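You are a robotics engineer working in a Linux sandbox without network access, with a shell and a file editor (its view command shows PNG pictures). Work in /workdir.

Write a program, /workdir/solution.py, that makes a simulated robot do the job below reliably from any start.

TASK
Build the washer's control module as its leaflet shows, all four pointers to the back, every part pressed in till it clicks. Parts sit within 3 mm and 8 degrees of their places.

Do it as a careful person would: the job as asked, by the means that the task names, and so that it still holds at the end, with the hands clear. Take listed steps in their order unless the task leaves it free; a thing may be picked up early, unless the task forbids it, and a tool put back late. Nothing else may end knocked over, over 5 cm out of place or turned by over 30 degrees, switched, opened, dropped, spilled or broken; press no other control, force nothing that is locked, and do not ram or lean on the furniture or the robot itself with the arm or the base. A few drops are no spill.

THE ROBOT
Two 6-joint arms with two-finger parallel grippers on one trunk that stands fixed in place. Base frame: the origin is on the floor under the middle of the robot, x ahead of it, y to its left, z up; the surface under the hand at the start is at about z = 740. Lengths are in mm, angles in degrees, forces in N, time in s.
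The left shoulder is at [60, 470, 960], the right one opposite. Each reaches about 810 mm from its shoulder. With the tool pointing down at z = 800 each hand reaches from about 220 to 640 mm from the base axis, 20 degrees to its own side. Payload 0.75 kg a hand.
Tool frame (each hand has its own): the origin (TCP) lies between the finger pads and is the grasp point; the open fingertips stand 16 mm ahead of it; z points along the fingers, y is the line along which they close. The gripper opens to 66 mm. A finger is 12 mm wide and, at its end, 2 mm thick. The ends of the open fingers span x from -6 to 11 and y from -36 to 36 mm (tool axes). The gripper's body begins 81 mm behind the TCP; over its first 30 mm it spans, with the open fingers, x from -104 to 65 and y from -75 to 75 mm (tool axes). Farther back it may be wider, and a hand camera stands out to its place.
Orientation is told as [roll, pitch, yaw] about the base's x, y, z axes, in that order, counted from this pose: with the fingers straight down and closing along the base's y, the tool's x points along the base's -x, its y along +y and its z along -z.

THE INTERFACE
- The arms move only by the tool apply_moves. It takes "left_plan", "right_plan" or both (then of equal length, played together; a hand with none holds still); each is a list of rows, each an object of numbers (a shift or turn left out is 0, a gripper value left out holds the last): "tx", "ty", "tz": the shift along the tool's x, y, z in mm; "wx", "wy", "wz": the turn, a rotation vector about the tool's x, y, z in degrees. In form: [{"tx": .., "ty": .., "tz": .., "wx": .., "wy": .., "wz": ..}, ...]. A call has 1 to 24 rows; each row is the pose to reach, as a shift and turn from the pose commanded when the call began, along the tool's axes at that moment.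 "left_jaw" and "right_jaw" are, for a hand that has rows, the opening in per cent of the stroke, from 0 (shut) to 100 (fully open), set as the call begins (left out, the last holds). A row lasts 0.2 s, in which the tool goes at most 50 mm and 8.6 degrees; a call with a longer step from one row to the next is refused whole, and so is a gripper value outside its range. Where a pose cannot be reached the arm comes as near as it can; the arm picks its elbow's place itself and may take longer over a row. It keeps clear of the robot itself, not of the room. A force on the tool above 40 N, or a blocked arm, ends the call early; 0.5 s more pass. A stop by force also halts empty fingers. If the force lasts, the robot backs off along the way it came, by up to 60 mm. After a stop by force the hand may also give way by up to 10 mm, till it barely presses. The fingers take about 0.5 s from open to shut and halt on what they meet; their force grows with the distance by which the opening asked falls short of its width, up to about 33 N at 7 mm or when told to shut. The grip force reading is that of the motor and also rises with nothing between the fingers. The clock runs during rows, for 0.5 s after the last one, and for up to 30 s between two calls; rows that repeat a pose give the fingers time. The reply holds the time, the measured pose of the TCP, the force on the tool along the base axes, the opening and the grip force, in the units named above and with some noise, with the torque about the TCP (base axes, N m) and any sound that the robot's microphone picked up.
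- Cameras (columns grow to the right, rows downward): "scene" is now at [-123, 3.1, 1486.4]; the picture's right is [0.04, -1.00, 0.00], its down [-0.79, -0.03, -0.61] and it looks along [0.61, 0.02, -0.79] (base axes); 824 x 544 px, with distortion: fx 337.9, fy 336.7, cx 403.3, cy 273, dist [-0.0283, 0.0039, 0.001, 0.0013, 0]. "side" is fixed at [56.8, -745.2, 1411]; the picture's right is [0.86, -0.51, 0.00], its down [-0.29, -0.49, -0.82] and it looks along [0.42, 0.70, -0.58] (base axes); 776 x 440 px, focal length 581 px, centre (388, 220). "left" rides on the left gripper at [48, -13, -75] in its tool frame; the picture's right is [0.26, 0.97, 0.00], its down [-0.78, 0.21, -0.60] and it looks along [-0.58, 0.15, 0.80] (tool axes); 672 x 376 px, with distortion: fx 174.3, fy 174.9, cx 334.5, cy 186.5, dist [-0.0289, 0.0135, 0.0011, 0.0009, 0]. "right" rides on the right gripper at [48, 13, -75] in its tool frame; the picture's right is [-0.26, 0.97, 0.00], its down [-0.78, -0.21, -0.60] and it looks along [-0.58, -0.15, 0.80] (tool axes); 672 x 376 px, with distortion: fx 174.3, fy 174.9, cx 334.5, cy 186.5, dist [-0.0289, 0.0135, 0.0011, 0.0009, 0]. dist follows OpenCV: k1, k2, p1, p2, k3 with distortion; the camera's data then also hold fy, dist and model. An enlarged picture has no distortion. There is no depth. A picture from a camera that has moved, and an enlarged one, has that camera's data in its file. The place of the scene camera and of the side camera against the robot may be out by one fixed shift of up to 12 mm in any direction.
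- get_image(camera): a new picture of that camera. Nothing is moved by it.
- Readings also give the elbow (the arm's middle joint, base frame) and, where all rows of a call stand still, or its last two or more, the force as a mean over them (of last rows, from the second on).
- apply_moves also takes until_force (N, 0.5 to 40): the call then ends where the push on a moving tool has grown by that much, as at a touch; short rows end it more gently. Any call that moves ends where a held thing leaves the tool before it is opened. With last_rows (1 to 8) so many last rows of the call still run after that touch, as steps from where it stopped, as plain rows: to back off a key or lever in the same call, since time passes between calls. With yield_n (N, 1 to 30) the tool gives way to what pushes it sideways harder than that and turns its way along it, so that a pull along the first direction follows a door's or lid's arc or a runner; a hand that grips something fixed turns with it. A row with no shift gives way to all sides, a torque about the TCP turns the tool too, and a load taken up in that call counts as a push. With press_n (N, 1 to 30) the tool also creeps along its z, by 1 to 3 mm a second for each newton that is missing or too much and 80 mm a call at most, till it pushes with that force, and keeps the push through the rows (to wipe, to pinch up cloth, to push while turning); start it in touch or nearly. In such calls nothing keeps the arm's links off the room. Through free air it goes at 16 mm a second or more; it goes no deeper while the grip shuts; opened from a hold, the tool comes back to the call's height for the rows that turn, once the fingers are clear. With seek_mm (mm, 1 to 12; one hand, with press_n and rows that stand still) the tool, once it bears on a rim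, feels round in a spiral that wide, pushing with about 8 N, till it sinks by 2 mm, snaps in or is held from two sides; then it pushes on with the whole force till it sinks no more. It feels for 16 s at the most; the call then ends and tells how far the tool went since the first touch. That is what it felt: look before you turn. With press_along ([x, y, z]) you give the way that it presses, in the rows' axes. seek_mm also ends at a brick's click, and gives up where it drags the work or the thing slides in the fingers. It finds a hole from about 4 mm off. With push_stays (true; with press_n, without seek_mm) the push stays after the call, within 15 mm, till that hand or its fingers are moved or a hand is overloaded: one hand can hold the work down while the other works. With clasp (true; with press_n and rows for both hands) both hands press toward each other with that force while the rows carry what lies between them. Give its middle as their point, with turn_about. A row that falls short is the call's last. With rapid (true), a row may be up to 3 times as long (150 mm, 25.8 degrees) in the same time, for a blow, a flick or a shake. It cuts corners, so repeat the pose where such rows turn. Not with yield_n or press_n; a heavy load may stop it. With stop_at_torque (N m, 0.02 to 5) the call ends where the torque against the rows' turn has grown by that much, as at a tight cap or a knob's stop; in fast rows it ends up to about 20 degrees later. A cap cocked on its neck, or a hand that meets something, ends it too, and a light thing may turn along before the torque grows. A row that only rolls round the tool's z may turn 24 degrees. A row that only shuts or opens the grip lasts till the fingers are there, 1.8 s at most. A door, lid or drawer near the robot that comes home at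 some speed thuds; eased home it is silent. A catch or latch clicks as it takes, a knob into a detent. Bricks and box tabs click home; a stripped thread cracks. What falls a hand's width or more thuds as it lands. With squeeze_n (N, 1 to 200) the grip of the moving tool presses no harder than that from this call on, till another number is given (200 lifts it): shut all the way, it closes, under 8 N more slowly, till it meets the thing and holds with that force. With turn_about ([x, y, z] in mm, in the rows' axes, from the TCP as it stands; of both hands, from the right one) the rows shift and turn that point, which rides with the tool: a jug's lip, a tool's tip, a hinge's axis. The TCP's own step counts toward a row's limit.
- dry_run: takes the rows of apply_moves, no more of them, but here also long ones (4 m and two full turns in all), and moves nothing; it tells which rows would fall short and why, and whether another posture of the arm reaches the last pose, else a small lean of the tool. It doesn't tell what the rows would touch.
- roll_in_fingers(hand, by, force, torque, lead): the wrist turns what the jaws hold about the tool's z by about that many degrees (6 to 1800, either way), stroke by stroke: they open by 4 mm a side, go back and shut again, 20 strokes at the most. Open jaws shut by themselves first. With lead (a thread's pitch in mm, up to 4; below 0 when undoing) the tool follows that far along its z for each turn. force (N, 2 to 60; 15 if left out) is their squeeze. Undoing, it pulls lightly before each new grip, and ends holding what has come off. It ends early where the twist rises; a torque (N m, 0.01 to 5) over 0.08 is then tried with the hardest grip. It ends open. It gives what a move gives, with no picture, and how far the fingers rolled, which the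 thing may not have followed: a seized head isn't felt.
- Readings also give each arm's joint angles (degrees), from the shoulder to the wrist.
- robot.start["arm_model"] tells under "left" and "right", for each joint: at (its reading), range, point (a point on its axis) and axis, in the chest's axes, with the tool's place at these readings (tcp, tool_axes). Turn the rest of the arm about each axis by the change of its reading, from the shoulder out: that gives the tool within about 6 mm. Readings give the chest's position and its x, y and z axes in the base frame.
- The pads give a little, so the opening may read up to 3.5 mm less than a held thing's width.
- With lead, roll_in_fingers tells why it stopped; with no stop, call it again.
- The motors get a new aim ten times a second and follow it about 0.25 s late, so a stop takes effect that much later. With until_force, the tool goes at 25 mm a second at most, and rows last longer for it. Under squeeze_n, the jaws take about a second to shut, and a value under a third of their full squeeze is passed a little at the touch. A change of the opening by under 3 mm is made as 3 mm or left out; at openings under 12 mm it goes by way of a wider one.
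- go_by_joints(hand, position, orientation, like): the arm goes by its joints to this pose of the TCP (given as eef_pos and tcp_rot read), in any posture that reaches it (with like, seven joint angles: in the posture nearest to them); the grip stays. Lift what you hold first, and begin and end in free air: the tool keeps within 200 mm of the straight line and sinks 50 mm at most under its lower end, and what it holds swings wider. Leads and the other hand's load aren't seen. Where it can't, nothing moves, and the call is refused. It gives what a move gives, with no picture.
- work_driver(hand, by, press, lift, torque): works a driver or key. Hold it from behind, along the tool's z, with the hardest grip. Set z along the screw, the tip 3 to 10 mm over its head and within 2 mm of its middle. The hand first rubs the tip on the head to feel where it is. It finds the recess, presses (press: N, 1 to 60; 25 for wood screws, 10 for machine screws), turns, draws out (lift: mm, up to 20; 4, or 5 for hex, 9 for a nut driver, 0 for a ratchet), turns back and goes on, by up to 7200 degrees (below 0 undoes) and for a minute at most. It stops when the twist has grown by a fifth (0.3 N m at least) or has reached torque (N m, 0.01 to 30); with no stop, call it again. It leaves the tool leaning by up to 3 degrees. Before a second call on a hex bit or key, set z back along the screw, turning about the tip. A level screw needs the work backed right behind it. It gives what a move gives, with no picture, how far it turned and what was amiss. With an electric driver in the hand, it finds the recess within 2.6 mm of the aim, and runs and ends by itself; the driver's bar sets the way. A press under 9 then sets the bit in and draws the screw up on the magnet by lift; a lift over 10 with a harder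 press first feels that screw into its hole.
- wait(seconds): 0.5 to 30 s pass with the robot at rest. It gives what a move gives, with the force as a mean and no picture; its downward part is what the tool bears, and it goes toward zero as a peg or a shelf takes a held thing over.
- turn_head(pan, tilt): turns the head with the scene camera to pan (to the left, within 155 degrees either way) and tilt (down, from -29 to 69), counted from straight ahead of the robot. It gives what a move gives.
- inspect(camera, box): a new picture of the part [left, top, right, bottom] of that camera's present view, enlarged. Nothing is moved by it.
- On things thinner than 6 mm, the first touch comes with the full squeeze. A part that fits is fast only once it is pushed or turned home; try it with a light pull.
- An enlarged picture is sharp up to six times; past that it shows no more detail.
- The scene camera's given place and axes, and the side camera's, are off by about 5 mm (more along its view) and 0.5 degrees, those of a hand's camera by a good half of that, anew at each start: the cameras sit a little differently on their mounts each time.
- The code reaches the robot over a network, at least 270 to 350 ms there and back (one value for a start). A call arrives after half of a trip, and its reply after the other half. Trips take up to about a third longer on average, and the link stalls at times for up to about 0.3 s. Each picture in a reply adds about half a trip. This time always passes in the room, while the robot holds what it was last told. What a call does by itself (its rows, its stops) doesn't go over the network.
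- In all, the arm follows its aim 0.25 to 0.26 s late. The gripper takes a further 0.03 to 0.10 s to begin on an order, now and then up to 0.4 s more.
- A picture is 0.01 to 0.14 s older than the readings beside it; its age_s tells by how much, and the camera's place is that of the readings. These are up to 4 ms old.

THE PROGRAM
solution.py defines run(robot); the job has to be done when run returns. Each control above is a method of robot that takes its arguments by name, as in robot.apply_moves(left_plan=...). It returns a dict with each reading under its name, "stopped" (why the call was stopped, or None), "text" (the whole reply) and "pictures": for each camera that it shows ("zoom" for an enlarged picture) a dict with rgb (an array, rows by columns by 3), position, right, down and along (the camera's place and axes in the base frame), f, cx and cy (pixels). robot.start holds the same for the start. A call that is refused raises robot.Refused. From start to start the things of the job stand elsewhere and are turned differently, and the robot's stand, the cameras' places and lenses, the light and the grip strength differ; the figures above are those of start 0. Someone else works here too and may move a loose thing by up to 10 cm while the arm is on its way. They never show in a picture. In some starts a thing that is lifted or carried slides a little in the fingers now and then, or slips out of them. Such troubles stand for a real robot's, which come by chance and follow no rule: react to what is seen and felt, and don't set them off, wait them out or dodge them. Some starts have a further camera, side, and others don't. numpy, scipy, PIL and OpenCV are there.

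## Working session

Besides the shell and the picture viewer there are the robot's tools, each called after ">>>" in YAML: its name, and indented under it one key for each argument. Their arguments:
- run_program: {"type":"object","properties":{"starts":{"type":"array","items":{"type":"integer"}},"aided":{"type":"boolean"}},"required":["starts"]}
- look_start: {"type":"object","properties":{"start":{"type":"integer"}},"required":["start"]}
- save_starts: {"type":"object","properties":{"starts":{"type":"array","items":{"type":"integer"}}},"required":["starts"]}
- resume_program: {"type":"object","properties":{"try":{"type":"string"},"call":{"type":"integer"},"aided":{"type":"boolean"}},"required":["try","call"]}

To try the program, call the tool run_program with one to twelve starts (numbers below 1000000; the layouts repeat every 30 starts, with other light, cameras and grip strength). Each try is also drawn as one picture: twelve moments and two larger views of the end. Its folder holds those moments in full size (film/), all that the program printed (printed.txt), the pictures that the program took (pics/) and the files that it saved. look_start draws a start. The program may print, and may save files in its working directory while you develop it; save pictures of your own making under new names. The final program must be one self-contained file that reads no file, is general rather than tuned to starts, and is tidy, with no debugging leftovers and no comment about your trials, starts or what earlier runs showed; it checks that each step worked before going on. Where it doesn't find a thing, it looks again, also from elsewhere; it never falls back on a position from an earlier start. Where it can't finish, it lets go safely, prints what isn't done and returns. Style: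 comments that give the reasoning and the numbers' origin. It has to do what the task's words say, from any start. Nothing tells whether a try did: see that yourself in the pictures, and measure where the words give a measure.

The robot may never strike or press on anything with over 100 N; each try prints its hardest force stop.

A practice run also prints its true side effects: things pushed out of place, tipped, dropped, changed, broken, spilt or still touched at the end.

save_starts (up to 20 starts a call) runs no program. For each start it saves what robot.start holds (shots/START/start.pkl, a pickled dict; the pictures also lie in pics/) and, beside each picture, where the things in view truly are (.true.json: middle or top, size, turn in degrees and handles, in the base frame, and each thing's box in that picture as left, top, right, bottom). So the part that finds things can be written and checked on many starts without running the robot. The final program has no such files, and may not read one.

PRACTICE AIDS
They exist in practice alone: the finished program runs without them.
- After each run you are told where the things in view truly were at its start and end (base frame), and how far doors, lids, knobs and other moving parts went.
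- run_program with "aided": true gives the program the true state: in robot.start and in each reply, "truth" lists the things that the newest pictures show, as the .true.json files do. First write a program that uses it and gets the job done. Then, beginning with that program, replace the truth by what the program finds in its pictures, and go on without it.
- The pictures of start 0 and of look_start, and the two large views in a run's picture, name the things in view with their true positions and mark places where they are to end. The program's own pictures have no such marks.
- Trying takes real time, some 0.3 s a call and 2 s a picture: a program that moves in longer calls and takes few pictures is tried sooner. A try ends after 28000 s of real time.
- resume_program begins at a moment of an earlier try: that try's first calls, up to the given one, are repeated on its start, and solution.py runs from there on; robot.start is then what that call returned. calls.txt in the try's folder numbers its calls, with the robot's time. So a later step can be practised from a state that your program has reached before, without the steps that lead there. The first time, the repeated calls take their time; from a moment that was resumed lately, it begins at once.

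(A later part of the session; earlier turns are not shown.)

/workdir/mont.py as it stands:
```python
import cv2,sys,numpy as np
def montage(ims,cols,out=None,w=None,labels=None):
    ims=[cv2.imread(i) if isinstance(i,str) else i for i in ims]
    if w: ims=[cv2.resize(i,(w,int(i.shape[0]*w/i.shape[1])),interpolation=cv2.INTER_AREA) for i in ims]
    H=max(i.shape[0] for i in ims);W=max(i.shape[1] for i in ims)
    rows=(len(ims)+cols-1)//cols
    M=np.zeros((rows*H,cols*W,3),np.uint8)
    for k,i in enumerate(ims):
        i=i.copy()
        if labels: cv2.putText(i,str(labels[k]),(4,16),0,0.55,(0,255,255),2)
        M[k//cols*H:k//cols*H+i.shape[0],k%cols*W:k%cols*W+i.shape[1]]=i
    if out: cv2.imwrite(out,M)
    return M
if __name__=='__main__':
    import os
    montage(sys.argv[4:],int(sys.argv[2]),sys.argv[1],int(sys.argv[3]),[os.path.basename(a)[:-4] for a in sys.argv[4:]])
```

```bash
cd /workdir && cat src/j_job.py xdev.py
```

```text
# ---------------------------------------------------------------------------------------------
# The job.
# ---------------------------------------------------------------------------------------------

PLACES = [[(name, "housing", seat[:3, 3]) for name, seat in BOARD_PLACES.items()], *STEPS]
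MOST_TROUBLES = 80


def footprint(*poses, margin=0.0):
    """A relief of the ground that the housing covers on its way through some poses."""
    shape, ring = Shape(), rectangle(0, 0, 0, 144 + 2 * margin, 196 + 2 * margin)
    corners = np.vstack([apply(T, ring) for T in poses])
    shape.solid(np.r_[corners, corners + 50 * EZ], None)
    return Relief(0).add(shape, np.eye(4))


class Job:
    def __init__(self, robot):
        self.robot = robot
        self.arms = [Arm(robot, name) for name in ("left", "right")]
        self.bench = self.hands = self.berth = None
        self.head = np.eye(4)  # the scene camera's true pose against its given one
        self.tables, self.troubles = {}, 0

    # Looking

    def find_tray(self):
        """The scene camera's view of the tray, and its pose; the head turns until it shows."""
        for pan, tilt in ((0, 50), (15, 45), (-15, 45), (0, 60), (0, 38)):
            self.robot.turn_head(pan=pan, tilt=tilt)
            picture = self.robot.get_image(camera="scene")["pictures"]["scene"]
            tray = find_mat(View(picture))
            if tray is None:
                continue
            view = mosaic(self.robot, picture, apply(tray, SURVEYED))
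            tray, share, _ = search(view, STAGE, tray, 60, (8, 8, 8, 0.7, 0.7, 2), (), (-1, 0, 1),
                                    (-12, 0, 12))
            if share > 0.6:
                # The tray lies level on the table; what the picture says else is the camera's error.
                level = shift(*tray[:2, 3], TABLE_HEIGHT + MAT_HEIGHT) @ spin(heading(tray[:3, 0]))
                self.picture, self.head = picture, level @ inverse(tray)
                view.T = self.head @ view.T
                return view, level
        raise Trouble("the tray is not to be seen")

    def prepare(self):
        for arm in self.arms:
            arm.jump(park_pose(arm))
        view, tray = self.find_tray()
        self.bench = Bench(tray)
        self.hands = Hands(self.arms, self.bench)
        self.survey(view)
        stage = Shape().add(TRAY, np.eye(4))
        for carrier in self.bench.carriers.values():
            stage.add(carrier.kind.shape, inverse(tray) @ carrier.T)
        for arm in self.arms:
            arm.limit = self.bench.limit
            if cached_calibration(arm): continue  # DEV
            if not any(calibrate(arm, tray, stage) for _ in range(3)):
                raise Trouble(f"the {arm.name} arm cannot be calibrated")
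            cache_calibration(arm)  # DEV
            self.hands.park()

    def survey(self, view=None):
        """Looks over the whole tray, with both arms out of the way."""
        bench, hold = self.bench, self.hands.hold
        if view is None:
            self.hands.park()
            view = mosaic(self.robot, self.picture, apply(bench.tray, SURVEYED))
            view.T = self.head @ view.T
        view.white = white_of([view], bench.tray)
        if hold is not None:
            hold.part.own = hold.T
        bench.review(view, hold and hold.part)
        bench.discover(view)
        self.hands.stale = False
        dev_survey(self, view)  # DEV

    def sweep(self, name):
        """Looks for a missing part with the hands' cameras, behind and between things."""
        bench = self.bench
        for x, y, arm in itertools.product((110, -60, -190), (60, 280), self.arms):
            found = calibration_pose(arm, bench.tray, self.hands.height, (x, y), 30, 35, 180)
            if not bench.loose(name) and found is not None:
                self.hands.park(arm)
                arm.travel(arm.cleared(found[0], 0), self.hands.height, STROKE)
                view = arm.look(apply(bench.tray, (x, -arm.side * y, 0)), 260)
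                bench.discover(view)
                dev_sweep(self, view)  # DEV

    def attempt(self, task, *arguments):
        """Does a task. After any trouble the hands go clear, and None is returned."""
        try:
            if self.hands.stale:
                self.survey()
            return task(*arguments)
        except (Trouble, self.robot.Refused, ArithmeticError, LookupError, ValueError) as trouble:
            self.troubles += 1
            print("TROUBLE", trouble)  # DEV
            if not isinstance(trouble, Trouble): import traceback, sys; traceback.print_exc(file=sys.stdout)  # DEV
            if self.troubles > MOST_TROUBLES:
                raise Trouble(f"too much went wrong, at last: {trouble}") from None
        except (TypeError, AttributeError, NameError, StopIteration) as trouble:  # DEV
            self.troubles += 4; print("TROUBLE BUG", trouble); import traceback, sys; traceback.print_exc(file=sys.stdout)  # DEV
            if self.troubles > MOST_TROUBLES: raise RuntimeError("bugs")  # DEV
        self.recover()
        self.hands.stale = True
        return None

    def recover(self):
        """Lets go of what is seated or lost, keeps what is still held, and parks both arms."""
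        hands, hold = self.hands, self.hands.hold
        if hold is not None:
            hold.arm.relax()
            if hold.lost and hold.part.holder is None:  # it is looked for below where it left
                hold.part.own = sliding(hold.part.T, hold.T) @ hold.part.T
            if hold.lost or hold.part.root.kind.name == "housing":
                hands.hold, hold.arm.load = None, 0.0
                hold.arm.relax(0 if hold.lost else hold.width + 2 * NARROW, 3)
        for arm in self.arms:
            for _ in range(3):
                try:
                    if distance(arm.T, park_pose(arm))[0] > 60:
                        arm.glide(arm.cleared(arm.T, hands.height + 20), step=12, learn=False)
                        hands.park(*set(self.arms) - {arm})
                    break
                except Trouble as trouble:
                    print("TROUBLE in recovery", trouble)  # DEV
                    arm.jump(shift(0, 0, 60) @ arm.given_pose(arm.read))

    # Moving parts

    def stations(self, kind):
        if kind not in self.tables or distance(self.tables[kind].tray, self.bench.tray)[0] > 2:
            self.tables = dict([*self.tables.items()][-1:])  # they are large
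            self.tables[kind] = Stations(kind, self.arms, self.bench)
        return self.tables[kind]

    def carry(self, routes):
        """Makes one move, on the cheapest of some routes. Returns whether there was one to make."""
        hands, planned = self.hands, None
        if hands.hold is None:
            moves = [(move, route) for route in routes for move in [route.best()] if move]
            if not moves:
                return any(self.fetch(route) for route in routes)
            planned, route = min(moves, key=lambda item: item[0].cost)
            dev_plan(self, route, planned)  # DEV
            if not hands.pick(route.part, planned, route.room):
                return True
            hands.lift()
            hands.hold.check()
        hold = hands.hold
        route = next(route for route in routes if route.part is hold.part)
        move = route.best(hold)
        dev_plan(self, route, move)  # DEV
        if planned and planned.target.holder and not (move and move.target.holder):
            self.bench.shunned.append((hold.arm, planned.target.T @ planned.grasp))
        if move is not None and move.target.holder is not None:
            hands.put_in(move.target, route.room)
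        elif move is not None:
            hands.set_down(move.target, route.room)
        else:
            self.put_away(route.room)
        return True

    def put_away(self, room):
        """Gets rid of the held thing: a board goes back on its stand, if it can."""
        hold = self.hands.hold
        T = self.bench.tray @ STAND_PLACES.get(hold.part.kind.name, np.eye(4))
        if hold.part.kind.name in BOARD_PLACES and feasible(hold.arm, hold.grasp, hold.width, T, room):
            self.hands.set_down(Target(T), room)
        else:
            self.hands.drop(room)

    def fetch(self, route):
        """Takes a part that no clean grasp reaches to open ground. Returns whether a hand can try."""
        part = route.part
        if part.kind.name in CARRIERS:
            return False
        grasps = rough_grasps(part)
        move = grasps.cheapest(self.arms, grasps.prices(self.arms, part.T, route.room))
        print("  FETCH", part.kind.name, move.arm.name, "%.1f" % move.cost, apply(inverse(self.bench.tray), part.middle), "lean %.0f" % angle_between((part.T @ move.grasp)[:3, 2], -EZ), move.width)  # DEV
        if np.isfinite(move.cost) and self.hands.pick(part, move, route.room, rough=True):
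            self.hands.lift()
            self.hands.drop(route.room)
        return np.isfinite(move.cost)

    def goals(self, name, on, place):
        holder = self.bench.carriers[on]
        goal = Target(holder.T @ shift(place), holder, shift(place))
        return [goal.turned(turn) for turn in {**KINDS, **CARRIERS}[name].turns]

    def seated(self, name, on, place):
        """The part that is in a place, or None."""
        return next((part for part in [*self.bench.carriers.values(), *self.bench.parts]
                     if part.holder is self.bench.carriers[on]
                     and np.linalg.norm(part.own[:3, 3] - place) < 3), None)

    def clear(self, reserved, *but):
        """Moves the loose parts off some ground. Returns whether it is free."""
        for _ in range(20):
            if self.hands.stale:
                self.survey()
            hold = self.hands.hold
            parts = [hold.part] if hold else [
                part for part in self.bench.loose() if part not in but
                and reserved.under(apply(part.T, part.kind.probes)).any()]
            if not parts:
                return True
            routes = (Route(self, part, [goal for place in itertools.chain(*PLACES)
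                                         if place[0] == part.kind.name
                                         for goal in self.planned_goals(*place)], reserved)
                      for part in parts)
            if not any(self.carry([route]) for route in routes):
                return False
        return False

    def planned_goals(self, name, on, place):
        """The goals of a place, once the housing is at its berth and the boards are in it."""
        carrier = self.berth @ BOARD_PLACES.get(on, np.eye(4))
        return [Target(carrier @ goal.seat) for goal in self.goals(name, on, place)]

    def tool_poses(self):
        """For putting each part in, and for pressing it: the tool's poses, in the housing's axes,
        that have room once the earlier parts are there, and what each costs."""
        housing, found = self.bench.tray, []
        relief = Relief(self.bench.level).add(CARRIERS["housing"].shape, housing)
        for name, seat in BOARD_PLACES.items():
            relief.add(CARRIERS[name].shape, housing @ seat)
        for name, on, place in itertools.chain(*STEPS):
            kind, seat = KINDS[name], BOARD_PLACES.get(on, np.eye(4)) @ shift(place)
            room = Room(self.bench, relief)
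            for grasps in (grasps_of(kind), punches_of(kind)):
                costs = grasps.crowding(housing @ seat, room) + grasps.costs
                free = np.isfinite(costs)
                found.append((seat @ grasps.poses[free], costs[free]))
            relief.add(kind.shape, housing @ seat)
        return found

    def choose_berth(self):
        """Where the housing is best built up: the arms press straight only up to 590 mm out."""
        bench, housing = self.bench, self.bench.carriers["housing"]
        room, needs = Room(bench, bench.ground), self.tool_poses()
        starts = {name: grasps_of(part.kind).prices(self.arms, part.T, room)
                  for name, part in bench.carriers.items()}
        # Sideways it has 40 mm between the nests.
        berths = [bench.tray @ shift(x, y) for x in range(-135, 1, 15) for y in range(-36, 37, 18)]
        options = []
        for T in berths + ([housing.T] if distance(bench.tray, housing.T)[1] < 2 else []):
            work = sum(min(60, *((arm.strain(T @ poses) + costs).min() for arm in self.arms))
                       for poses, costs in needs)
            swept = footprint(housing.T, T, margin=15)
            blockers = sum(swept.under(apply(part.T, part.kind.probes)).any()
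                           for part in bench.loose())
            way = distance(housing.T, T)[0]
            # Nearer than 420 mm, a leaning hand would meet the robot's stand.
            options.append((work / 2 + 1.5 * blockers + way / 50 + 2 * (way > 0)
                            + max(420 - T[0, 3], 0) / 3, T))
        best = (np.inf, housing.T)
        for cost, T in sorted(options, key=lambda option: option[0]):
            for name, part in bench.carriers.items():  # the carriers have to get there, too
                goal, grasps = T @ BOARD_PLACES.get(name, np.eye(4)), grasps_of(part.kind)
                if cost < best[0] and distance(goal, part.T)[0] > 0:
                    cost += (starts[name] + grasps.prices(self.arms, goal, room) + grasps.costs).min()
            best = min(best, (cost, T), key=lambda option: option[0])
        print("berth %.1f" % best[0], motion_of(inverse(bench.tray) @ best[1]))  # DEV
        return best[1]

    def bring_housing(self):
        """Slides the housing to its berth, by itself or by a board that is fast in it. Returns False
        as long as there is more to do about that."""
        bench, hands, housing = self.bench, self.hands, self.bench.carriers["housing"]
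        carriers = [part for part in bench.carriers.values() if part is housing or part.clicked]
        off, turned = distance(housing.T, self.berth)
        # Once the building has begun, it has to have been pushed far to be worth bringing back.
        there = off < 10 and turned < 3 if len(carriers) == 1 else off < 30 and turned < 8
        free = self.clear(footprint(housing.T, margin=3) if there
                          else footprint(housing.T, self.berth, margin=15))
        if there or not free:
            return True
        options, ground = [], Room(bench, bench.ground)
        for part in carriers:
            grasps, room = grasps_of(part.kind), Room(bench, bench.relief(part))
            goal = Target(self.berth @ inverse(housing.T) @ part.T)
            options.append((grasps.cheapest(self.arms, grasps.prices(self.arms, part.T, room)
                                            + grasps.prices(self.arms, goal.T, ground), goal),
                            part, room))
        move, part, room = min(options, key=lambda option: option[0].cost)
        print("  DRAG", part.kind.name, move.arm.name, "%.1f" % move.cost, off, turned)  # DEV
        if not np.isfinite(move.cost):
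            return True
        if hands.pick(part, move, room):
            hold = hands.hold
            for _ in range(2):
                move.arm.glide(shift(0, 0, 0.5) @ move.target.T @ hold.grasp, step=10, learn=False)
                hold.check()
            part.slide_to(hold.T)
            hands.release(ground)
            hands.stale = True
        return False

    def fill(self, name, on, place):
        """Brings a part into its place and presses it home. Returns whether it has clicked."""
        bench, hands = self.bench, self.hands
        for _ in range(14):
            part = self.seated(name, on, place)
            if part is not None and part.clicked:
                return True
            if hands.hold is not None and (part is not None or hands.hold.part.kind.name != name):
                self.clear(Relief(0))
            if part is not None:
                hands.punch(part)
                continue
            if hands.stale and hands.hold is None:
                self.survey()
            if name in KINDS and not bench.loose(name):
                self.sweep(name)
            parts = [bench.carriers[name]] if name in CARRIERS else bench.loose(name)
            if not self.carry([Route(self, part, self.goals(name, on, place)) for part in parts]):
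                print("NO WAY", name, len(parts))  # DEV
                for part in parts:  # its neighbours may be in the hand's way
                    self.clear(footprint(shift(part.middle)), part)
                return False
        return False

    def undone(self, places):
        return [place for place in places if not getattr(self.seated(*place), "clicked", False)]

    def build(self):
        if self.berth is None:  # DEV
            self.berth = self.choose_berth()
        for step in PLACES:
            self.hands.stale = True
            for _ in range(4):
                for place in self.undone(step):
                    for _ in range(4):
                        any(self.attempt(self.bring_housing) for _ in range(5))
                        checkpoint(self, place)  # DEV
                        if self.attempt(self.fill, *place) is not None:
                            break
                if not self.undone(step):
                    break
                self.hands.stale = True
            else:
                print("STEP FAILED", self.undone(step))  # DEV
                if step is not PLACES[0]: continue  # DEV
                return
import pickle, time, os, re, json, glob
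np.set_printoptions(precision=2,suppress=True,linewidth=200)
def save(view,name,**extra):
    cv2.imwrite(name+'.png',view.rgb[...,::-1])
    pickle.dump(dict({k:v for k,v in vars(view).items() if k not in('rgb','image','covers')},**extra),open(name+'.vw','wb'))
T0,LIMIT=time.time(),6000
class Tap:
    """counts calls"""
    def __init__(self,robot,n=0): self.robot=robot; self.n=n; self.start=robot.start; self.Refused=robot.Refused; self.clock=0; self.truth={}; self.latest=[]
    def __getattr__(self,name):
        f=getattr(self.robot,name)
        def call(**k):
            if time.time()-T0>LIMIT: raise RuntimeError('out of real time')
            self.n+=1; r=f(**k); self.clock=r.get('clock',self.clock)
            if r.get('truth'): self.latest=r['truth'] if isinstance(r['truth'],list) else r['truth'].get('things',[])
            h=re.findall(r'heard[^\n]*',r.get('text',''))
            if h: print('      [%d %s] %s'%(self.n,name,h))
            return r
        return call
def start_number():
    m=re.search(r'start(\d+)',os.getcwd()); return int(m.group(1)) if m else -1
DEV=dict(job=None,shots=True)
def shot(view,label,*things):
    if not DEV['shots']: return
    im=None
    for shape,T in things: im=draw(view,shape,T,view.covers,im)
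    n=DEV['job'].robot.n
    cv2.imwrite('s%04d_%s.jpg'%(n,label.replace(' ','_')),view.rgb[...,::-1] if im is None else im)
    print('      shot',n)
NM={'nylon clip':'clip','jumper plug':'jumper','plug-in fuse':'fuse','display module':'display','cycle dial':'dial','option knob':'knob'}
def true_tray():
    if 'tray' not in DEV:
        try:
            T=[t for f in glob.glob('/workdir/shots/%d/pics/*.true.json'%(start_number()%30)) for t in json.load(open(f))['things']]
            mb=[t for t in T if t['name'].startswith('main')][0]['centre']; DEV['tray']=np.array([mb[0]-36,mb[1]-230,751.])
        except Exception: DEV['tray']=None
    return DEV['tray']
def truth_of(hands,kind,T):
    L=[t for t in DEV['job'].robot.latest if NM.get(t['name'],t['name'])==kind.name]
    if not L or true_tray() is None: return ''
    c=apply(inverse(hands.bench.tray)@T,(0,0,(kind.height-kind.pins)/2))+true_tray()
    t=min(L,key=lambda t:np.linalg.norm(t['centre']-c))
    return 'TRUTH err %s tilt %.0f/%d'%((c-t['centre']).round(1),angle_between(T[:3,2],EZ),t['tilt'])+(' yaw %.0f/%d'%(heading(T[:3,0]),wrap(t['yaw']+90)) if kind.round else '')
def cache_file(arm): return '/workdir/cache/n%d_%s.pkl'%(start_number(),arm.name)
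def cached_calibration(arm):
    if not os.path.exists(cache_file(arm)): return False
    tray,arm.offsets,arm.mount,base,arm.learnt,arm.white=pickle.load(open(cache_file(arm),'rb'))
    arm.base=DEV['job'].bench.tray@inverse(tray)@base; return True
def cache_calibration(arm):
    pickle.dump((DEV['job'].bench.tray,arm.offsets,arm.mount,arm.base,arm.learnt,arm.white),open(cache_file(arm),'wb'))
    print('calibrated',arm.name,arm.offsets,motion_of(arm.mount),arm.learnt.ravel())
def dev_survey(job,view):
    b=job.bench; n=job.robot.n
    im=None
    for shape,T in b.things(b.stand): im=draw(view,shape,T,(),im)
    cv2.imwrite('s%04d_survey.jpg'%n,im)
    dev_save(view,'survey',state=bench_state(b))
    print('SURVEY',n,'missing',dict(b.missing()))
    for p in b.loose():
        t=truth_of(job.hands,p.kind,p.T); m=re.match(r'TRUTH err \[(.*)\] tilt (\d+)/(\d+)',t)
        if p.worth<.6 or m and (np.linalg.norm([float(x) for x in m.group(1).split()])>2.5 or abs(int(m.group(2))-int(m.group(3)))>8): print('   doubtful',p.kind.name,'%.2f'%p.worth,apply(inverse(b.tray),p.middle).round(0),t)
def dev_sweep(job,view):
    b=job.bench; im=None
    for shape,T in b.things(b.stand): im=draw(view,shape,T,(),im)
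    cv2.imwrite('s%04d_sweep.jpg'%job.robot.n,im); print('SWEEP',job.robot.n,'missing',dict(b.missing())); dev_save(view,'sweep',state=bench_state(b))
def bench_state(b): return dict(tray=b.tray,parts=[(p.kind.name,p.own,p.worth,None if p.holder is None else p.holder.kind.name,p.clicked) for p in [*b.carriers.values(),*b.parts]])
def dev_save(view,label,**extra):
    if not DEV['shots']: return
    d={k:v for k,v in vars(view).items() if k not in('rgb','image','covers')}
    pickle.dump(dict(d,jpg=cv2.imencode('.jpg',view.rgb[...,::-1],[cv2.IMWRITE_JPEG_QUALITY,95,cv2.IMWRITE_JPEG_SAMPLING_FACTOR,cv2.IMWRITE_JPEG_SAMPLING_FACTOR_444])[1],truth=DEV['job'].robot.latest,**extra),open('v%04d_%s.pkl'%(DEV['job'].robot.n,label),'wb'))
def dev_hold(hold,view,expected,T,share,slid,has_slid):
    kind=hold.part.kind; hands=DEV['job'].hands
    print("    hold%s %.2f %s | %.2f %s apart %.2f open %.1f"%(' SLID' if has_slid else '',share,motion_of(inverse(expected)@T).round(1),slid[1],motion_of(inverse(expected)@slid[0]).round(1),edges_apart(view,kind.shape,T,slid[0]),hold.arm.opening),truth_of(hands,kind,T),truth_of(hands,kind,slid[0]) if has_slid else '')
    dev_save(view,'hold',kind=kind.name,expected=expected,found=T,slid=slid[0],tray=hands.bench.tray)
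    if has_slid or share<.7: shot(view,'hold',(kind.shape,slid[0] if has_slid else T))
def dev_plan(job,route,move):
    if move is None: print('  PLAN none for',route.part.kind.name); return
    t=move.target; G=move.grasp; tray=inverse(job.bench.tray)
    print('  PLAN[%d %.0fs]'%(job.robot.n,job.robot.clock),'held' if job.hands.hold else 'pick',route.part.kind.name,move.arm.name,'%.1f'%move.cost,'at',apply(tray,route.part.middle).round(0),'lean %.0f>%.0f'%(angle_between((route.part.T@G)[:3,2],-EZ),angle_between((t.T@G)[:3,2],-EZ)),'close','XYZ'[np.abs(G[:3,1]).argmax()],'tip',apply(G,TIP).round(1),'->','mat' if t.holder is None else t.holder.kind.name,apply(tray,t.T[:3,3]).round(0))
ARMKEYS='offsets mount base learnt white aim read opening load limit clicks camera picture shoulder side name force'.split()
def checkpoint(job,place):
    print('PLACE[%d %.0fs cpu %.0f real %.0f]'%(job.robot.n,job.robot.clock,time.process_time(),time.time()-T0),place[0],tuple(float(x) for x in place[2]))
    if job.hands.hold is not None or not DEV['shots']: return
    b=job.bench; allp=[*b.carriers.values(),*b.parts]
    st=dict(n=job.robot.n,arms=[{k:getattr(a,k) for k in ARMKEYS} for a in job.arms],tray=b.tray,head=job.head,picture=job.picture,berth=job.berth,
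        parts=[(p.kind.name,p.own,p.worth,None if p.holder is None else p.holder.kind.name,p.clicked) for p in allp])
    for d in [st['picture']]+[a['picture'] for a in st['arms']]: pass
    def slim(p): return dict(p,rgb=np.broadcast_to(np.uint8(0),p['rgb'].shape).shape)
    st['picture']=slim(st['picture'])
    for a in st['arms']: a['picture']=slim(a['picture'])
    pickle.dump(st,open('ck%04d.pkl'%job.robot.n,'wb'))
def restore(robot,f):
    st=pickle.load(open(f,'rb')); job=Job.__new__(Job); job.robot=robot; robot.n=st['n']; job.tables,job.troubles={},0
    def fat(p): return dict(p,rgb=np.zeros(p['rgb'],np.uint8))
    job.arms=[]
    for d in st['arms']:
        a=Arm.__new__(Arm); vars(a).update(d); a.robot=robot; a.picture=fat(d['picture']); job.arms.append(a)
    job.head,job.picture,job.berth=st['head'],fat(st['picture']),st['berth']
    b=job.bench=Bench(st['tray']); job.hands=Hands(job.arms,b); b.limit=job.arms[0].limit
    for name,own,worth,holder,clicked in st['parts']:
        p=b.carriers[name] if name in CARRIERS else Part(KINDS[name],own,worth)
        p.own,p.clicked,p.holder=own,clicked,holder and b.carriers[holder]
        if name in KINDS: b.parts.append(p)
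    return job
def run(robot):
    import contextlib, traceback
    robot=Tap(robot)
    with open('log.txt','w',buffering=1) as f, contextlib.redirect_stdout(f):
        try:
            if robot.start.get('clock',0)>1:
                job=DEV['job']=restore(robot,open('/workdir/resume_%d.txt'%start_number()).read().strip())
                for place in job.undone(list(itertools.chain(*PLACES)))[:1]: checkpoint(job,place); job.attempt(job.fill,*place)
            else:
                job=DEV['job']=Job(robot); job.prepare()
            job.build(); job.recover(); job.survey()
        except Exception: traceback.print_exc(file=f)
    job=DEV['job']; left=job.undone(list(itertools.chain(*PLACES)))
    print('calls',robot.n,'troubles',job.troubles,'cpu %.0f'%time.process_time(),'undone',[p[0] for p in left])
```

```bash
cd /workdir && for s in 10; do grep -n "PLACE\|PLAN\|TROUBLE\|NO WAY\|FAILED\|FETCH\|DRAG\|SLID\|forgets\|berth" runs/028_start$s/log.txt | cut -c1-170 | head -60; done
```

```text
29:berth 21.6 [-75.  36.   0.   0.   0.   0.]
36:  PLAN[65 178s] pick blue relay right 10.0 at [-149.   49.    8.] lean 0>0 close Y tip [ 0.  0. 10.] -> mat [ -43. -260.    8.]
40:TROUBLE a blue relay is not where it was
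49:  PLAN[76 212s] pick clip right 12.4 at [-126.  -33.    7.] lean 20>20 close X tip [ 0.  0. 10.] -> mat [ -43. -262.    7.]
63:  PLAN[85 239s] held clip right 10.9 at [-125.  -33.    6.] lean 19>20 close X tip [ 0.1 -0.4 10. ] -> mat [ -43. -278.    7.]
70:  PLAN[92 254s] pick fuse left 12.8 at [-91. 118.   5.] lean 0>0 close Y tip [0.  0.  8.5] -> mat [-157.  233.    5.]
75:TROUBLE a fuse is not where it was
84:  PLAN[107 283s] pick blue relay left 10.4 at [-149.   49.    8.] lean 15>15 close Y tip [ 0.  0. 10.] -> mat [-157.  235.    8.]
98:  PLAN[117 309s] held blue relay left 9.9 at [-148.   49.    8.] lean 16>15 close Y tip [-0.9 -0.1 10.2] -> mat [-157.  235.    8.]
105:  PLAN[125 329s] pick fuse right 13.1 at [-91. 118.   5.] lean 15>15 close Y tip [0.  0.  8.5] -> mat [-151. -276.    5.]
120:  PLAN[138 360s] held fuse right 12.3 at [-89. 118.   5.] lean 14>15 close Y tip [ 0.7 -0.2  9.7] -> mat [-157. -278.    5.]
127:  DRAG housing right 3.0 83.97375397623655 0.030133566869477543
141:TROUBLE the fingers missed the housing
150:  DRAG housing right 3.0 83.98208414139587 0.031073155975301473
177:PLACE[194 471s cpu 66 real 561] main board (37.0, 0.0, 15.7)
178:  PLAN[194 471s] pick main board left 2.2 at [ 36. 230.  23.] lean 40>40 close Y tip [-3.  0. 11.] -> housing [-39.  35.  16.]
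194:  PLAN[205 499s] held main board left 1.4 at [ 36. 230.  23.] lean 40>40 close Y tip [-3.3  0.1 11. ] -> housing [-39.  35.  16.]
215:PLACE[220 524s cpu 67 real 618] knob board (-37.0, 0.0, 15.7)
216:  PLAN[220 524s] pick knob board right 1.4 at [  36. -230.   17.] lean 0>0 close Y tip [ 2.  16.   5.2] -> housing [-114.   35.   16.]
232:  PLAN[233 554s] held knob board right 0.0 at [  37. -230.   17.] lean 0>0 close Y tip [ 2.7 16.   5.4] -> housing [-114.   35.   16.]
266:PLACE[264 603s cpu 69 real 709] clip (0.0, 62.0, 16.1)
267:  PLAN[264 603s] pick clip right 4.1 at [ -43. -270.    7.] lean 50>45 close X tip [ 0.  0. 12.] -> housing [-77.  98.  16.]
271:TROUBLE a clip is not where it was
278:PLACE[275 626s cpu 78 real 734] clip (0.0, 62.0, 16.1)
279:  PLAN[275 626s] pick clip right 4.0 at [ -44. -269.    7.] lean 50>45 close X tip [ 0.  0. 12.] -> housing [-77.  98.  16.]
283:TROUBLE a clip is not where it was
290:PLACE[286 649s cpu 83 real 757] clip (0.0, 62.0, 16.1)
291:  PLAN[286 649s] pick clip right 4.0 at [ -44. -269.    7.] lean 50>45 close X tip [ 0.  0. 12.] -> housing [-77.  98.  16.]
295:TROUBLE a clip is not where it was
302:PLACE[297 671s cpu 88 real 779] clip (0.0, 62.0, 16.1)
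303:  PLAN[297 671s] pick clip right 4.0 at [ -44. -269.    7.] lean 50>45 close X tip [ 0.  0. 12.] -> housing [-77.  98.  16.]
307:TROUBLE a clip is not where it was
314:PLACE[308 694s cpu 93 real 800] clip (0.0, -62.0, 16.1)
315:  PLAN[308 694s] pick clip right 3.0 at [ -44. -269.    7.] lean 50>45 close X tip [ 0.  0. 10.] -> housing [-76. -26.  16.]
319:TROUBLE a clip is not where it was
326:PLACE[319 716s cpu 97 real 821] clip (0.0, -62.0, 16.1)
327:  PLAN[319 716s] pick clip right 3.0 at [ -44. -269.    7.] lean 50>45 close X tip [ 0.  0. 10.] -> housing [-76. -26.  16.]
331:TROUBLE a clip is not where it was
338:PLACE[330 738s cpu 102 real 842] clip (0.0, -62.0, 16.1)
339:  PLAN[330 738s] pick clip right 3.0 at [ -44. -269.    7.] lean 50>45 close X tip [ 0.  0. 10.] -> housing [-76. -26.  16.]
343:TROUBLE a clip is not where it was
350:PLACE[341 761s cpu 108 real 864] clip (0.0, -62.0, 16.1)
351:  PLAN[341 761s] pick clip right 3.0 at [ -44. -269.    7.] lean 50>45 close X tip [ 0.  0. 10.] -> housing [-76. -26.  16.]
360:TROUBLE a clip is not where it was
367:PLACE[355 789s cpu 114 real 893] clip (0.0, 62.0, 16.1)
368:  PLAN[355 789s] pick clip right 4.0 at [ -44. -269.    7.] lean 50>45 close X tip [ 0.  0. 12.] -> housing [-77.  98.  16.]
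372:TROUBLE a clip is not where it was
379:PLACE[366 812s cpu 119 real 920] clip (0.0, 62.0, 16.1)
380:  PLAN[366 812s] pick clip right 4.0 at [ -44. -269.    7.] lean 50>45 close X tip [ 0.  0. 12.] -> housing [-77.  98.  16.]
384:TROUBLE a clip is not where it was
391:PLACE[377 835s cpu 124 real 944] clip (0.0, 62.0, 16.1)
392:  PLAN[377 835s] pick clip right 4.0 at [ -44. -269.    7.] lean 50>45 close X tip [ 0.  0. 12.] -> housing [-77.  98.  16.]
396:TROUBLE a clip is not where it was
403:PLACE[388 857s cpu 130 real 967] clip (0.0, 62.0, 16.1)
404:  PLAN[388 857s] pick clip right 4.0 at [ -44. -269.    7.] lean 50>45 close X tip [ 0.  0. 12.] -> housing [-77.  98.  16.]
408:TROUBLE a clip is not where it was
415:PLACE[399 881s cpu 135 real 990] clip (0.0, -62.0, 16.1)
416:  PLAN[399 881s] pick clip right 3.0 at [ -44. -269.    7.] lean 50>45 close X tip [ 0.  0. 10.] -> housing [-76. -26.  16.]
420:TROUBLE a clip is not where it was
427:PLACE[410 903s cpu 140 real 1011] clip (0.0, -62.0, 16.1)
```

```bash
cd /workdir && cat core.py | head -40; cat tmp/bad.py; ls tmp | head -80; cat mk.sh
```

```text
import glob,os,pickle
_here=os.path.dirname(os.path.abspath(__file__))
for _f in sorted(glob.glob(_here+'/src/[a-y]_*.py')):
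    exec(compile(open(_f).read(),_f,'exec'))
np.set_printoptions(precision=2,suppress=True,linewidth=160)
from mont import montage
def load(f):
    p=pickle.load(open(f+'.pkl','rb')); p['rgb']=cv2.imread(f+'.png')[...,::-1].copy(); v=View(p); v.meta=p; v.name=os.path.basename(f); return v
def loadv(f):
    f=f[:-3] if f.endswith('.vw') else f
    v=View.__new__(View); vars(v).update(pickle.load(open(f+'.vw','rb'))); v.rgb=cv2.imread(f+'.png')[...,::-1].copy()
    v.image=cv2.GaussianBlur(v.rgb.astype(np.float32),(0,0),0.8); v.name=os.path.basename(f)
    v.white=getattr(v,'white',np.full(3,200.))
    v.covers=[(fingers_shape(v.opening),v.tool,1.5)] if hasattr(v,'opening') else []
    return v
import sys,re,glob,cv2; sys.path.insert(0,'/workdir')
from mont import montage
run=sys.argv[1]; crops=[];labels=[]
for d in sorted(glob.glob(f'runs/{run}_start*')):
    L=open(d+'/log.txt').read().split('\n'); seen={}
    for i,l in enumerate(L):
        m=re.match(r'TROUBLE a (.*) is not where',l)
        if m:
            seen[m.group(1)]=seen.get(m.group(1),0)+1
            if seen[m.group(1)]>2: continue
            n=int(L[i-1].split()[-1]); plan=[x for x in L[:i] if 'PLAN[' in x or 'FETCH' in x][-1]
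            print(d[-7:],n,L[i-2].strip()[:130],'|',plan.strip()[:100])
            crops.append(cv2.imread(d+'/s%04d_find.jpg'%n)); labels.append('%s %d %s'%(d.split('start')[1],n,m.group(1)))
montage(crops,4,'tmp/o.png',480,labels)
S.pkl
ba_h.pkl
ba_k.pkl
ba_m.pkl
bad.py
body.png
body.py
calo.py
col.py
d13.py
d8.py
dbg.py
det.py
det2.py
diag.py
ev.py
jf.py
jf2.py
jf3.py
lab.py
lagstat.py
m.png
m2.png
mem.py
mh.png
mk.png
mm.png
o.png
plansim.py
ps1.txt
ps2.txt
ps_a.txt
ps_b.txt
sceneT.pkl
stats.py
tab.py
v.jpg
#!/bin/bash
# experiment build: all src pieces + dev helpers + given experiment file
cat src/[a-y]_*.py xdev.py "$@" > solution.py; python -m py_compile solution.py
```

```bash
cd /workdir && sed -n 127,176p runs/028_start10/log.txt | cut -c1-200; grep -n "TROUBLE" runs/028_start10/log.txt | cut -d: -f2- | sort | uniq -c | sort -rn; grep -n "stopped\|fell short" runs/028_start10/log.txt
```

```text
  DRAG housing right 3.0 83.97375397623655 0.030133566869477543
      follow 18 [ 0.89 -0.18 -0.07] [-0.08  0.16 -0.3   0.01  0.17 -0.17] [-0.08  1.    1.   -0.03 -1.    0.03]
    locate housing 0.95 [ 0.32  0.15 -0.04  0.06  0.09  0.1 ]
      shot 149
      follow 2 [-0.05 -1.34 -0.81] [-0.14 -0.    0.17  0.12  0.03 -0.36] [-1.  1. -1.  1.  1. -1.]
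      follow 3 [0.11 0.92 1.13] [ 0.06  0.04 -0.32 -0.01  0.24 -0.03] [-1.    1.    1.    0.98 -1.   -1.  ]
      settle [0.11 0.92 1.13] 0.1
    locate housing 0.95 [ 0.5   0.41 -0.2   0.11 -0.04 -0.04]
      shot 152
      follow 4 [-1.6  -1.38 -0.07] [ 0.01 -0.34  0.68 -0.01 -0.15 -0.09] [ 0.41  1.   -0.96 -0.29 -1.    0.2 ]
      settle [-1.64 -1.42 -0.06] 0.23
      settle [-0.47  0.18  3.5 ] 0.1
      settle [1.35 1.07 3.32] 0.24
    at [-1.35 -1.07 -3.32] opening 14.0 of 6.0
TROUBLE the fingers missed the housing
      follow 10 [0.41 0.26 5.37] [-0.02 -0.42 -0.25  0.04  0.37  0.01] [ 0.04 -1.   -1.    0.    1.    0.02]
      follow 15 [-0.41  0.73 -1.26] [ 0.07  0.14  0.11  0.07  0.06 -0.06] [-1.   -1.    1.    0.08 -1.   -1.  ]
follows tray 0.97 [-0.04 -0.08 -0.02  0.    0.    0.01]
follows housing 0.94 [-0.81 -0.56 -0.01  0.05 -0.02 -0.06]
follows main board 0.91 [-0.   -0.    0.17  0.05 -0.16 -0.01]
follows knob board 0.93 [ 0.    0.    0.02  0.01  0.06 -0.01]
SURVEY 165 missing {}
   doubtful blue relay 0.92 [-92. 199.   8.] TRUTH err [ 9.1  0.2 -2. ] tilt 90/101
  DRAG housing right 3.0 83.98208414139587 0.031073155975301473
      follow 27 [-1.99  0.64  1.16] [ 0.19 -0.19  0.13 -0.01  0.23  0.26] [-0.08  1.    1.   -0.03 -1.    0.03]
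    locate housing 0.89 [ 1.    0.55 -0.05  0.11 -0.05 -0.  ]
      shot 169
      follow 2 [-0.9   0.14 -0.58] [ 0.11  0.08 -0.04 -0.11  0.15  0.22] [ 1.   -0.38 -1.    0.71  1.    1.  ]
      follow 3 [0.15 1.75 1.35] [ 0.1  -0.1  -0.07  0.04 -0.18  0.12] [ 0.93  1.    1.   -0.96 -1.    1.  ]
      settle [0.22 1.83 1.36] 0.36
      settle [-0.98 -1.21 -0.89] 0.08
      settle [0.24 0.29 2.89] 0.18
      settle [0.14 0.45 0.56] 0.3
    locate housing 0.89 [-0.01  0.16  0.14  0.02  0.02  0.06]
      shot 175
      follow 4 [0.7  0.73 0.19] [-0.03  0.09 -0.21  0.08 -0.03 -0.14] [-0.05  1.    1.    0.6  -1.   -0.49]
      settle [0.72 0.78 0.2 ] 0.19
    at [-0.72 -0.78 -0.2 ] opening 14.0 of 6.0
      follow 10 [-0.67  1.49  2.4 ] [ 0.05 -0.13 -0.27  0.31  0.34 -0.27] [ 1.   -1.    1.    0.18 -1.    1.  ]
    hold 0.91 [ 0.4 -0.2  1.9  0.2  0.2 -0.3] | 0.91 [ 0.4 -0.2  1.9  0.2  0.2 -0.3] apart 0.01 open 5.6  
      follow 2 [-0.15  0.78  0.21] [ 0.06 -0.13  0.21  0.02 -0.39 -0.11] [ 1.    0.97 -1.    1.    1.   -1.  ]
    hold 0.90 [ 0.4 -0.2  2.   0.4  0.  -0.3] | 0.90 [ 0.4 -0.2  2.   0.4  0.  -0.3] apart 0.01 open 5.6  
      follow 6 [0.46 0.52 3.17] [-0.02 -0.35  0.01  0.05  0.06 -0.18] [ 0.02 -1.   -1.    0.03  1.   -0.05]
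      follow 27 [-0.9   0.61 -0.68] [ 0.1  -0.04  0.17 -0.04  0.07  0.1 ] [-1.   -1.    1.    0.25  1.    1.  ]
follows tray 0.97 [-0.07 -0.06 -0.02  0.    0.    0.01]
follows housing 0.95 [-0.96 -0.35 -0.12  0.08 -0.03  0.05]
follows main board 0.92 [-0.04  0.02  0.16  0.06 -0.19  0.  ]
follows knob board 0.93 [-0.03  0.01  0.01  0.01  0.05  0.03]
SURVEY 194 missing {}
   doubtful blue relay 0.92 [-92. 199.   8.] TRUTH err [ 9.1  0.2 -2. ] tilt 90/101
     32 TROUBLE a clip is not where it was
     17 TROUBLE a fuse is not where it was
      2 TROUBLE the right arm was stopped: stopped in row 7 (right hand): the force on the tool passed its limit at 40 N (the readings are from after the stop); the commanded pose is now the measured one
      1 TROUBLE the right arm fell short
      1 TROUBLE the fingers missed the housing
      1 TROUBLE the blue relay does not stand in its seat as it should
      1 TROUBLE a blue relay is not where it was
714:TROUBLE the right arm was stopped: stopped in row 7 (right hand): the force on the tool passed its limit at 40 N (the readings are from after the stop); the commanded pose is now the measured one
743:TROUBLE the right arm was stopped: stopped in row 7 (right hand): the force on the tool passed its limit at 40 N (the readings are from after the stop); the commanded pose is now the measured one
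874:TROUBLE the right arm fell short
```

```bash
cd /workdir && python tmp/bad.py 028 | cut -c1-250
```

```text
_start0 472 find 0.09 [ 0.32 -0.4  -0.48 -1.34 -0.95 -1.19] TRUTH err [-0.3 -0.1 -0.8] tilt 2/0 | PLAN[469 1056s] pick black relay left 1.9 at [-59. 150.  20.] lean 38>38 close X tip [-0. -3. 10.] -
_start0 483 find 0.05 [-0.29 -0.12 -0.59  0.48 -0.67 -0.63] TRUTH err [-0.1 -0.4 -0.9] tilt 2/0 | PLAN[481 1077s] pick black relay left 1.9 at [-59. 150.  20.] lean 37>38 close X tip [ 0.  3. 10.] -
start10 67 find 0.01 [-0.28  0.46 -0.15  0.33  1.65 -1.56] TRUTH err [ 0.  -0.6 -0.1] tilt 88/90 | PLAN[65 178s] pick blue relay right 10.0 at [-149.   49.    8.] lean 0>0 close Y tip [ 0.  0. 10.] -
start10 97 find -0.03 [-0.29  0.56 -0.21  0.05  0.82  0.1 ] TRUTH err [-0.3 -0.8 -0.2] tilt 89/90 | PLAN[92 254s] pick fuse left 12.8 at [-91. 118.   5.] lean 0>0 close Y tip [0.  0.  8.5] -> mat [-15
start10 266 find 0.32 [-0.34 -0.16  0.44 -0.21  0.25  0.05] TRUTH err [ 0.8  0.4 -0.2] tilt 95/94 | PLAN[264 603s] pick clip right 4.1 at [ -43. -270.    7.] lean 50>45 close X tip [ 0.  0. 12.] -> ho
start10 277 find 0.31 [-1.12 -0.35 -0.02 -0.09 -0.53  0.36] TRUTH err [ 1.   0.3 -0.2] tilt 95/94 | PLAN[275 626s] pick clip right 4.0 at [ -44. -269.    7.] lean 50>45 close X tip [ 0.  0. 12.] -> ho
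start10 1067 find 0.29 [-1.13 -0.21 -0.08 -1.23  0.9  -1.41] TRUTH err [0.2 0.  0.4] tilt 2/0 | PLAN[1065 2232s] pick fuse right 0.7 at [-114. -315.   17.] lean 7>7 close X tip [0.  0.  8.5] -> ma
start13 298 find 0.34 [ 0.03 -0.04 -0.03  0.37 -0.07 -0.47] TRUTH err [ 0.5 -0.3 -0.2] tilt 117/117 | FETCH clip right 9.0 [ 119.87 -149.35   -1.55] lean 40 26.496567348195693
start13 316 find 0.28 [ 0.08 -0.12 -0.11  0.42  0.05 -1.2 ] TRUTH err [ 0.6 -0.2 -0.4] tilt 117/117 | FETCH clip right 9.0 [ 119.86 -149.36   -1.55] lean 40 26.492146457855892
start13 582 find -1.05 [ 0.06  0.64 -1.1   2.49  0.32  0.47] TRUTH err [-56.6  29.6   0.3] tilt 90/90 | PLAN[580 1238s] pick black relay left 12.3 at [-192.  335.    8.] lean 0>0 close Y tip [ 0.  0. 10.]
start13 1022 find 0.31 [ 0.02  0.03 -0.79  0.22 -2.3  -0.35] TRUTH err [-0.5 -0.4 -0.3] tilt 92/90 | PLAN[1020 2123s] pick display left 11.7 at [-88. 318.  10.] lean 37>52 close Y tip [3.  0.  6.5] -> 
start13 1033 find 0.24 [-0.41 -0.88  0.62 -0.24  0.8  -0.24] TRUTH err [-1.1 -0.1 -0.3] tilt 89/90 | PLAN[1031 2144s] pick display left 11.6 at [-87. 318.  10.] lean 37>52 close Y tip [3.  0.  6.5] -> 
start18 413 find 0.26 [ 0.41 -0.43  0.   -0.59 -0.56  1.09] TRUTH err [ 0.2  0.1 -0.4] tilt 89/90 | PLAN[410 888s] pick blue relay left 2.0 at [ 32. 225.  10.] lean 45>45 close X tip [ 0.  3. 13.] -> 
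start18 773 find 0.26 [ 0.04  0.04  0.49  0.15 -1.42 -0.28] | FETCH yellow key right 4.9 [  -3.58 -380.22   -2.11] lean 16 18.9560310393735
_start3 501 find 0.03 [-0.57  0.43  0.93 -0.37  1.43  0.99] TRUTH err [-0.  -0.9 -0.4] tilt 89/90 | PLAN[498 1077s] pick black relay left 4.7 at [ -4. 225.   8.] lean 45>45 close Y tip [ 3.  0. 13.] -
_start3 512 find 0.05 [-0.63 -0.23  0.02 -1.02  1.44  1.21] TRUTH err [ 0.2 -0.5 -0.4] tilt 88/90 | PLAN[510 1095s] pick black relay left 4.5 at [ -4. 226.   8.] lean 45>45 close Y tip [ 3.  0. 13.] -
_start3 970 find 0.23 [  -7.18   -4.92    8.45   -3.67 -112.78    2.6 ] TRUTH err [3.2 9.5 5.5] tilt 113/0 | PLAN[968 1948s] pick display left 0.6 at [-157.  315.   14.] lean 0>0 close Y tip [0.  0.  6.5] -> k
_start5 68 find 0.02 [-0.65 -0.04  0.06  0.58  0.63 -0.91] TRUTH err [-0.1  0.2 -0.5] tilt 89/90 | PLAN[65 190s] pick black relay left 10.3 at [-179. -110.    8.] lean 15>15 close Y tip [ 0.  0. 10.]
_start5 184 find -0.04 [-0.09  0.53 -0.31 -0.09 -0.42  0.26] TRUTH err [-0.8  0.2 -0.1] tilt 90/90 | PLAN[180 448s] pick black relay right 14.8 at [-179. -110.    8.] lean 30>30 close Y tip [ 0.  0. 10
_start6 260 find 0.35 [ 0.07  0.1   0.12 -0.11  0.04  0.  ] TRUTH err [ 0.1 -0.5  0.1] tilt 94/94 | PLAN[254 591s] pick clip left 5.6 at [-147.   -3.    7.] lean 49>45 close X tip [ 0.  0. 12.] -> hou
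_start6 276 find 0.29 [ 0.   -0.94 -1.97  0.62 -0.2   0.21] TRUTH err [-0.  -2.6 -0.8] tilt 95/94 | PLAN[270 622s] pick clip left 5.6 at [-147.   -3.    7.] lean 49>45 close X tip [ 0.  0. 12.] -> hou
_start7 770 find 0.26 [ 0.31 -0.33  0.66  0.11  0.07  0.63] TRUTH err [ 0.  -0.9 -0.7] tilt 90/90 | PLAN[763 1675s] pick fuse right 15.8 at [  34. -226.    5.] lean 52>38 close Y tip [1.5 0.  8.5] -> 
_start7 818 find 0.25 [ 0.92  0.8  -0.65 -0.31 -0.49 -0.48] TRUTH err [-0.7 -0.4  0.8] tilt 1/0 | PLAN[814 1775s] pick fuse right 0.7 at [-114. -150.   18.] lean 7>8 close X tip [0.  0.  8.5] -> mai
```

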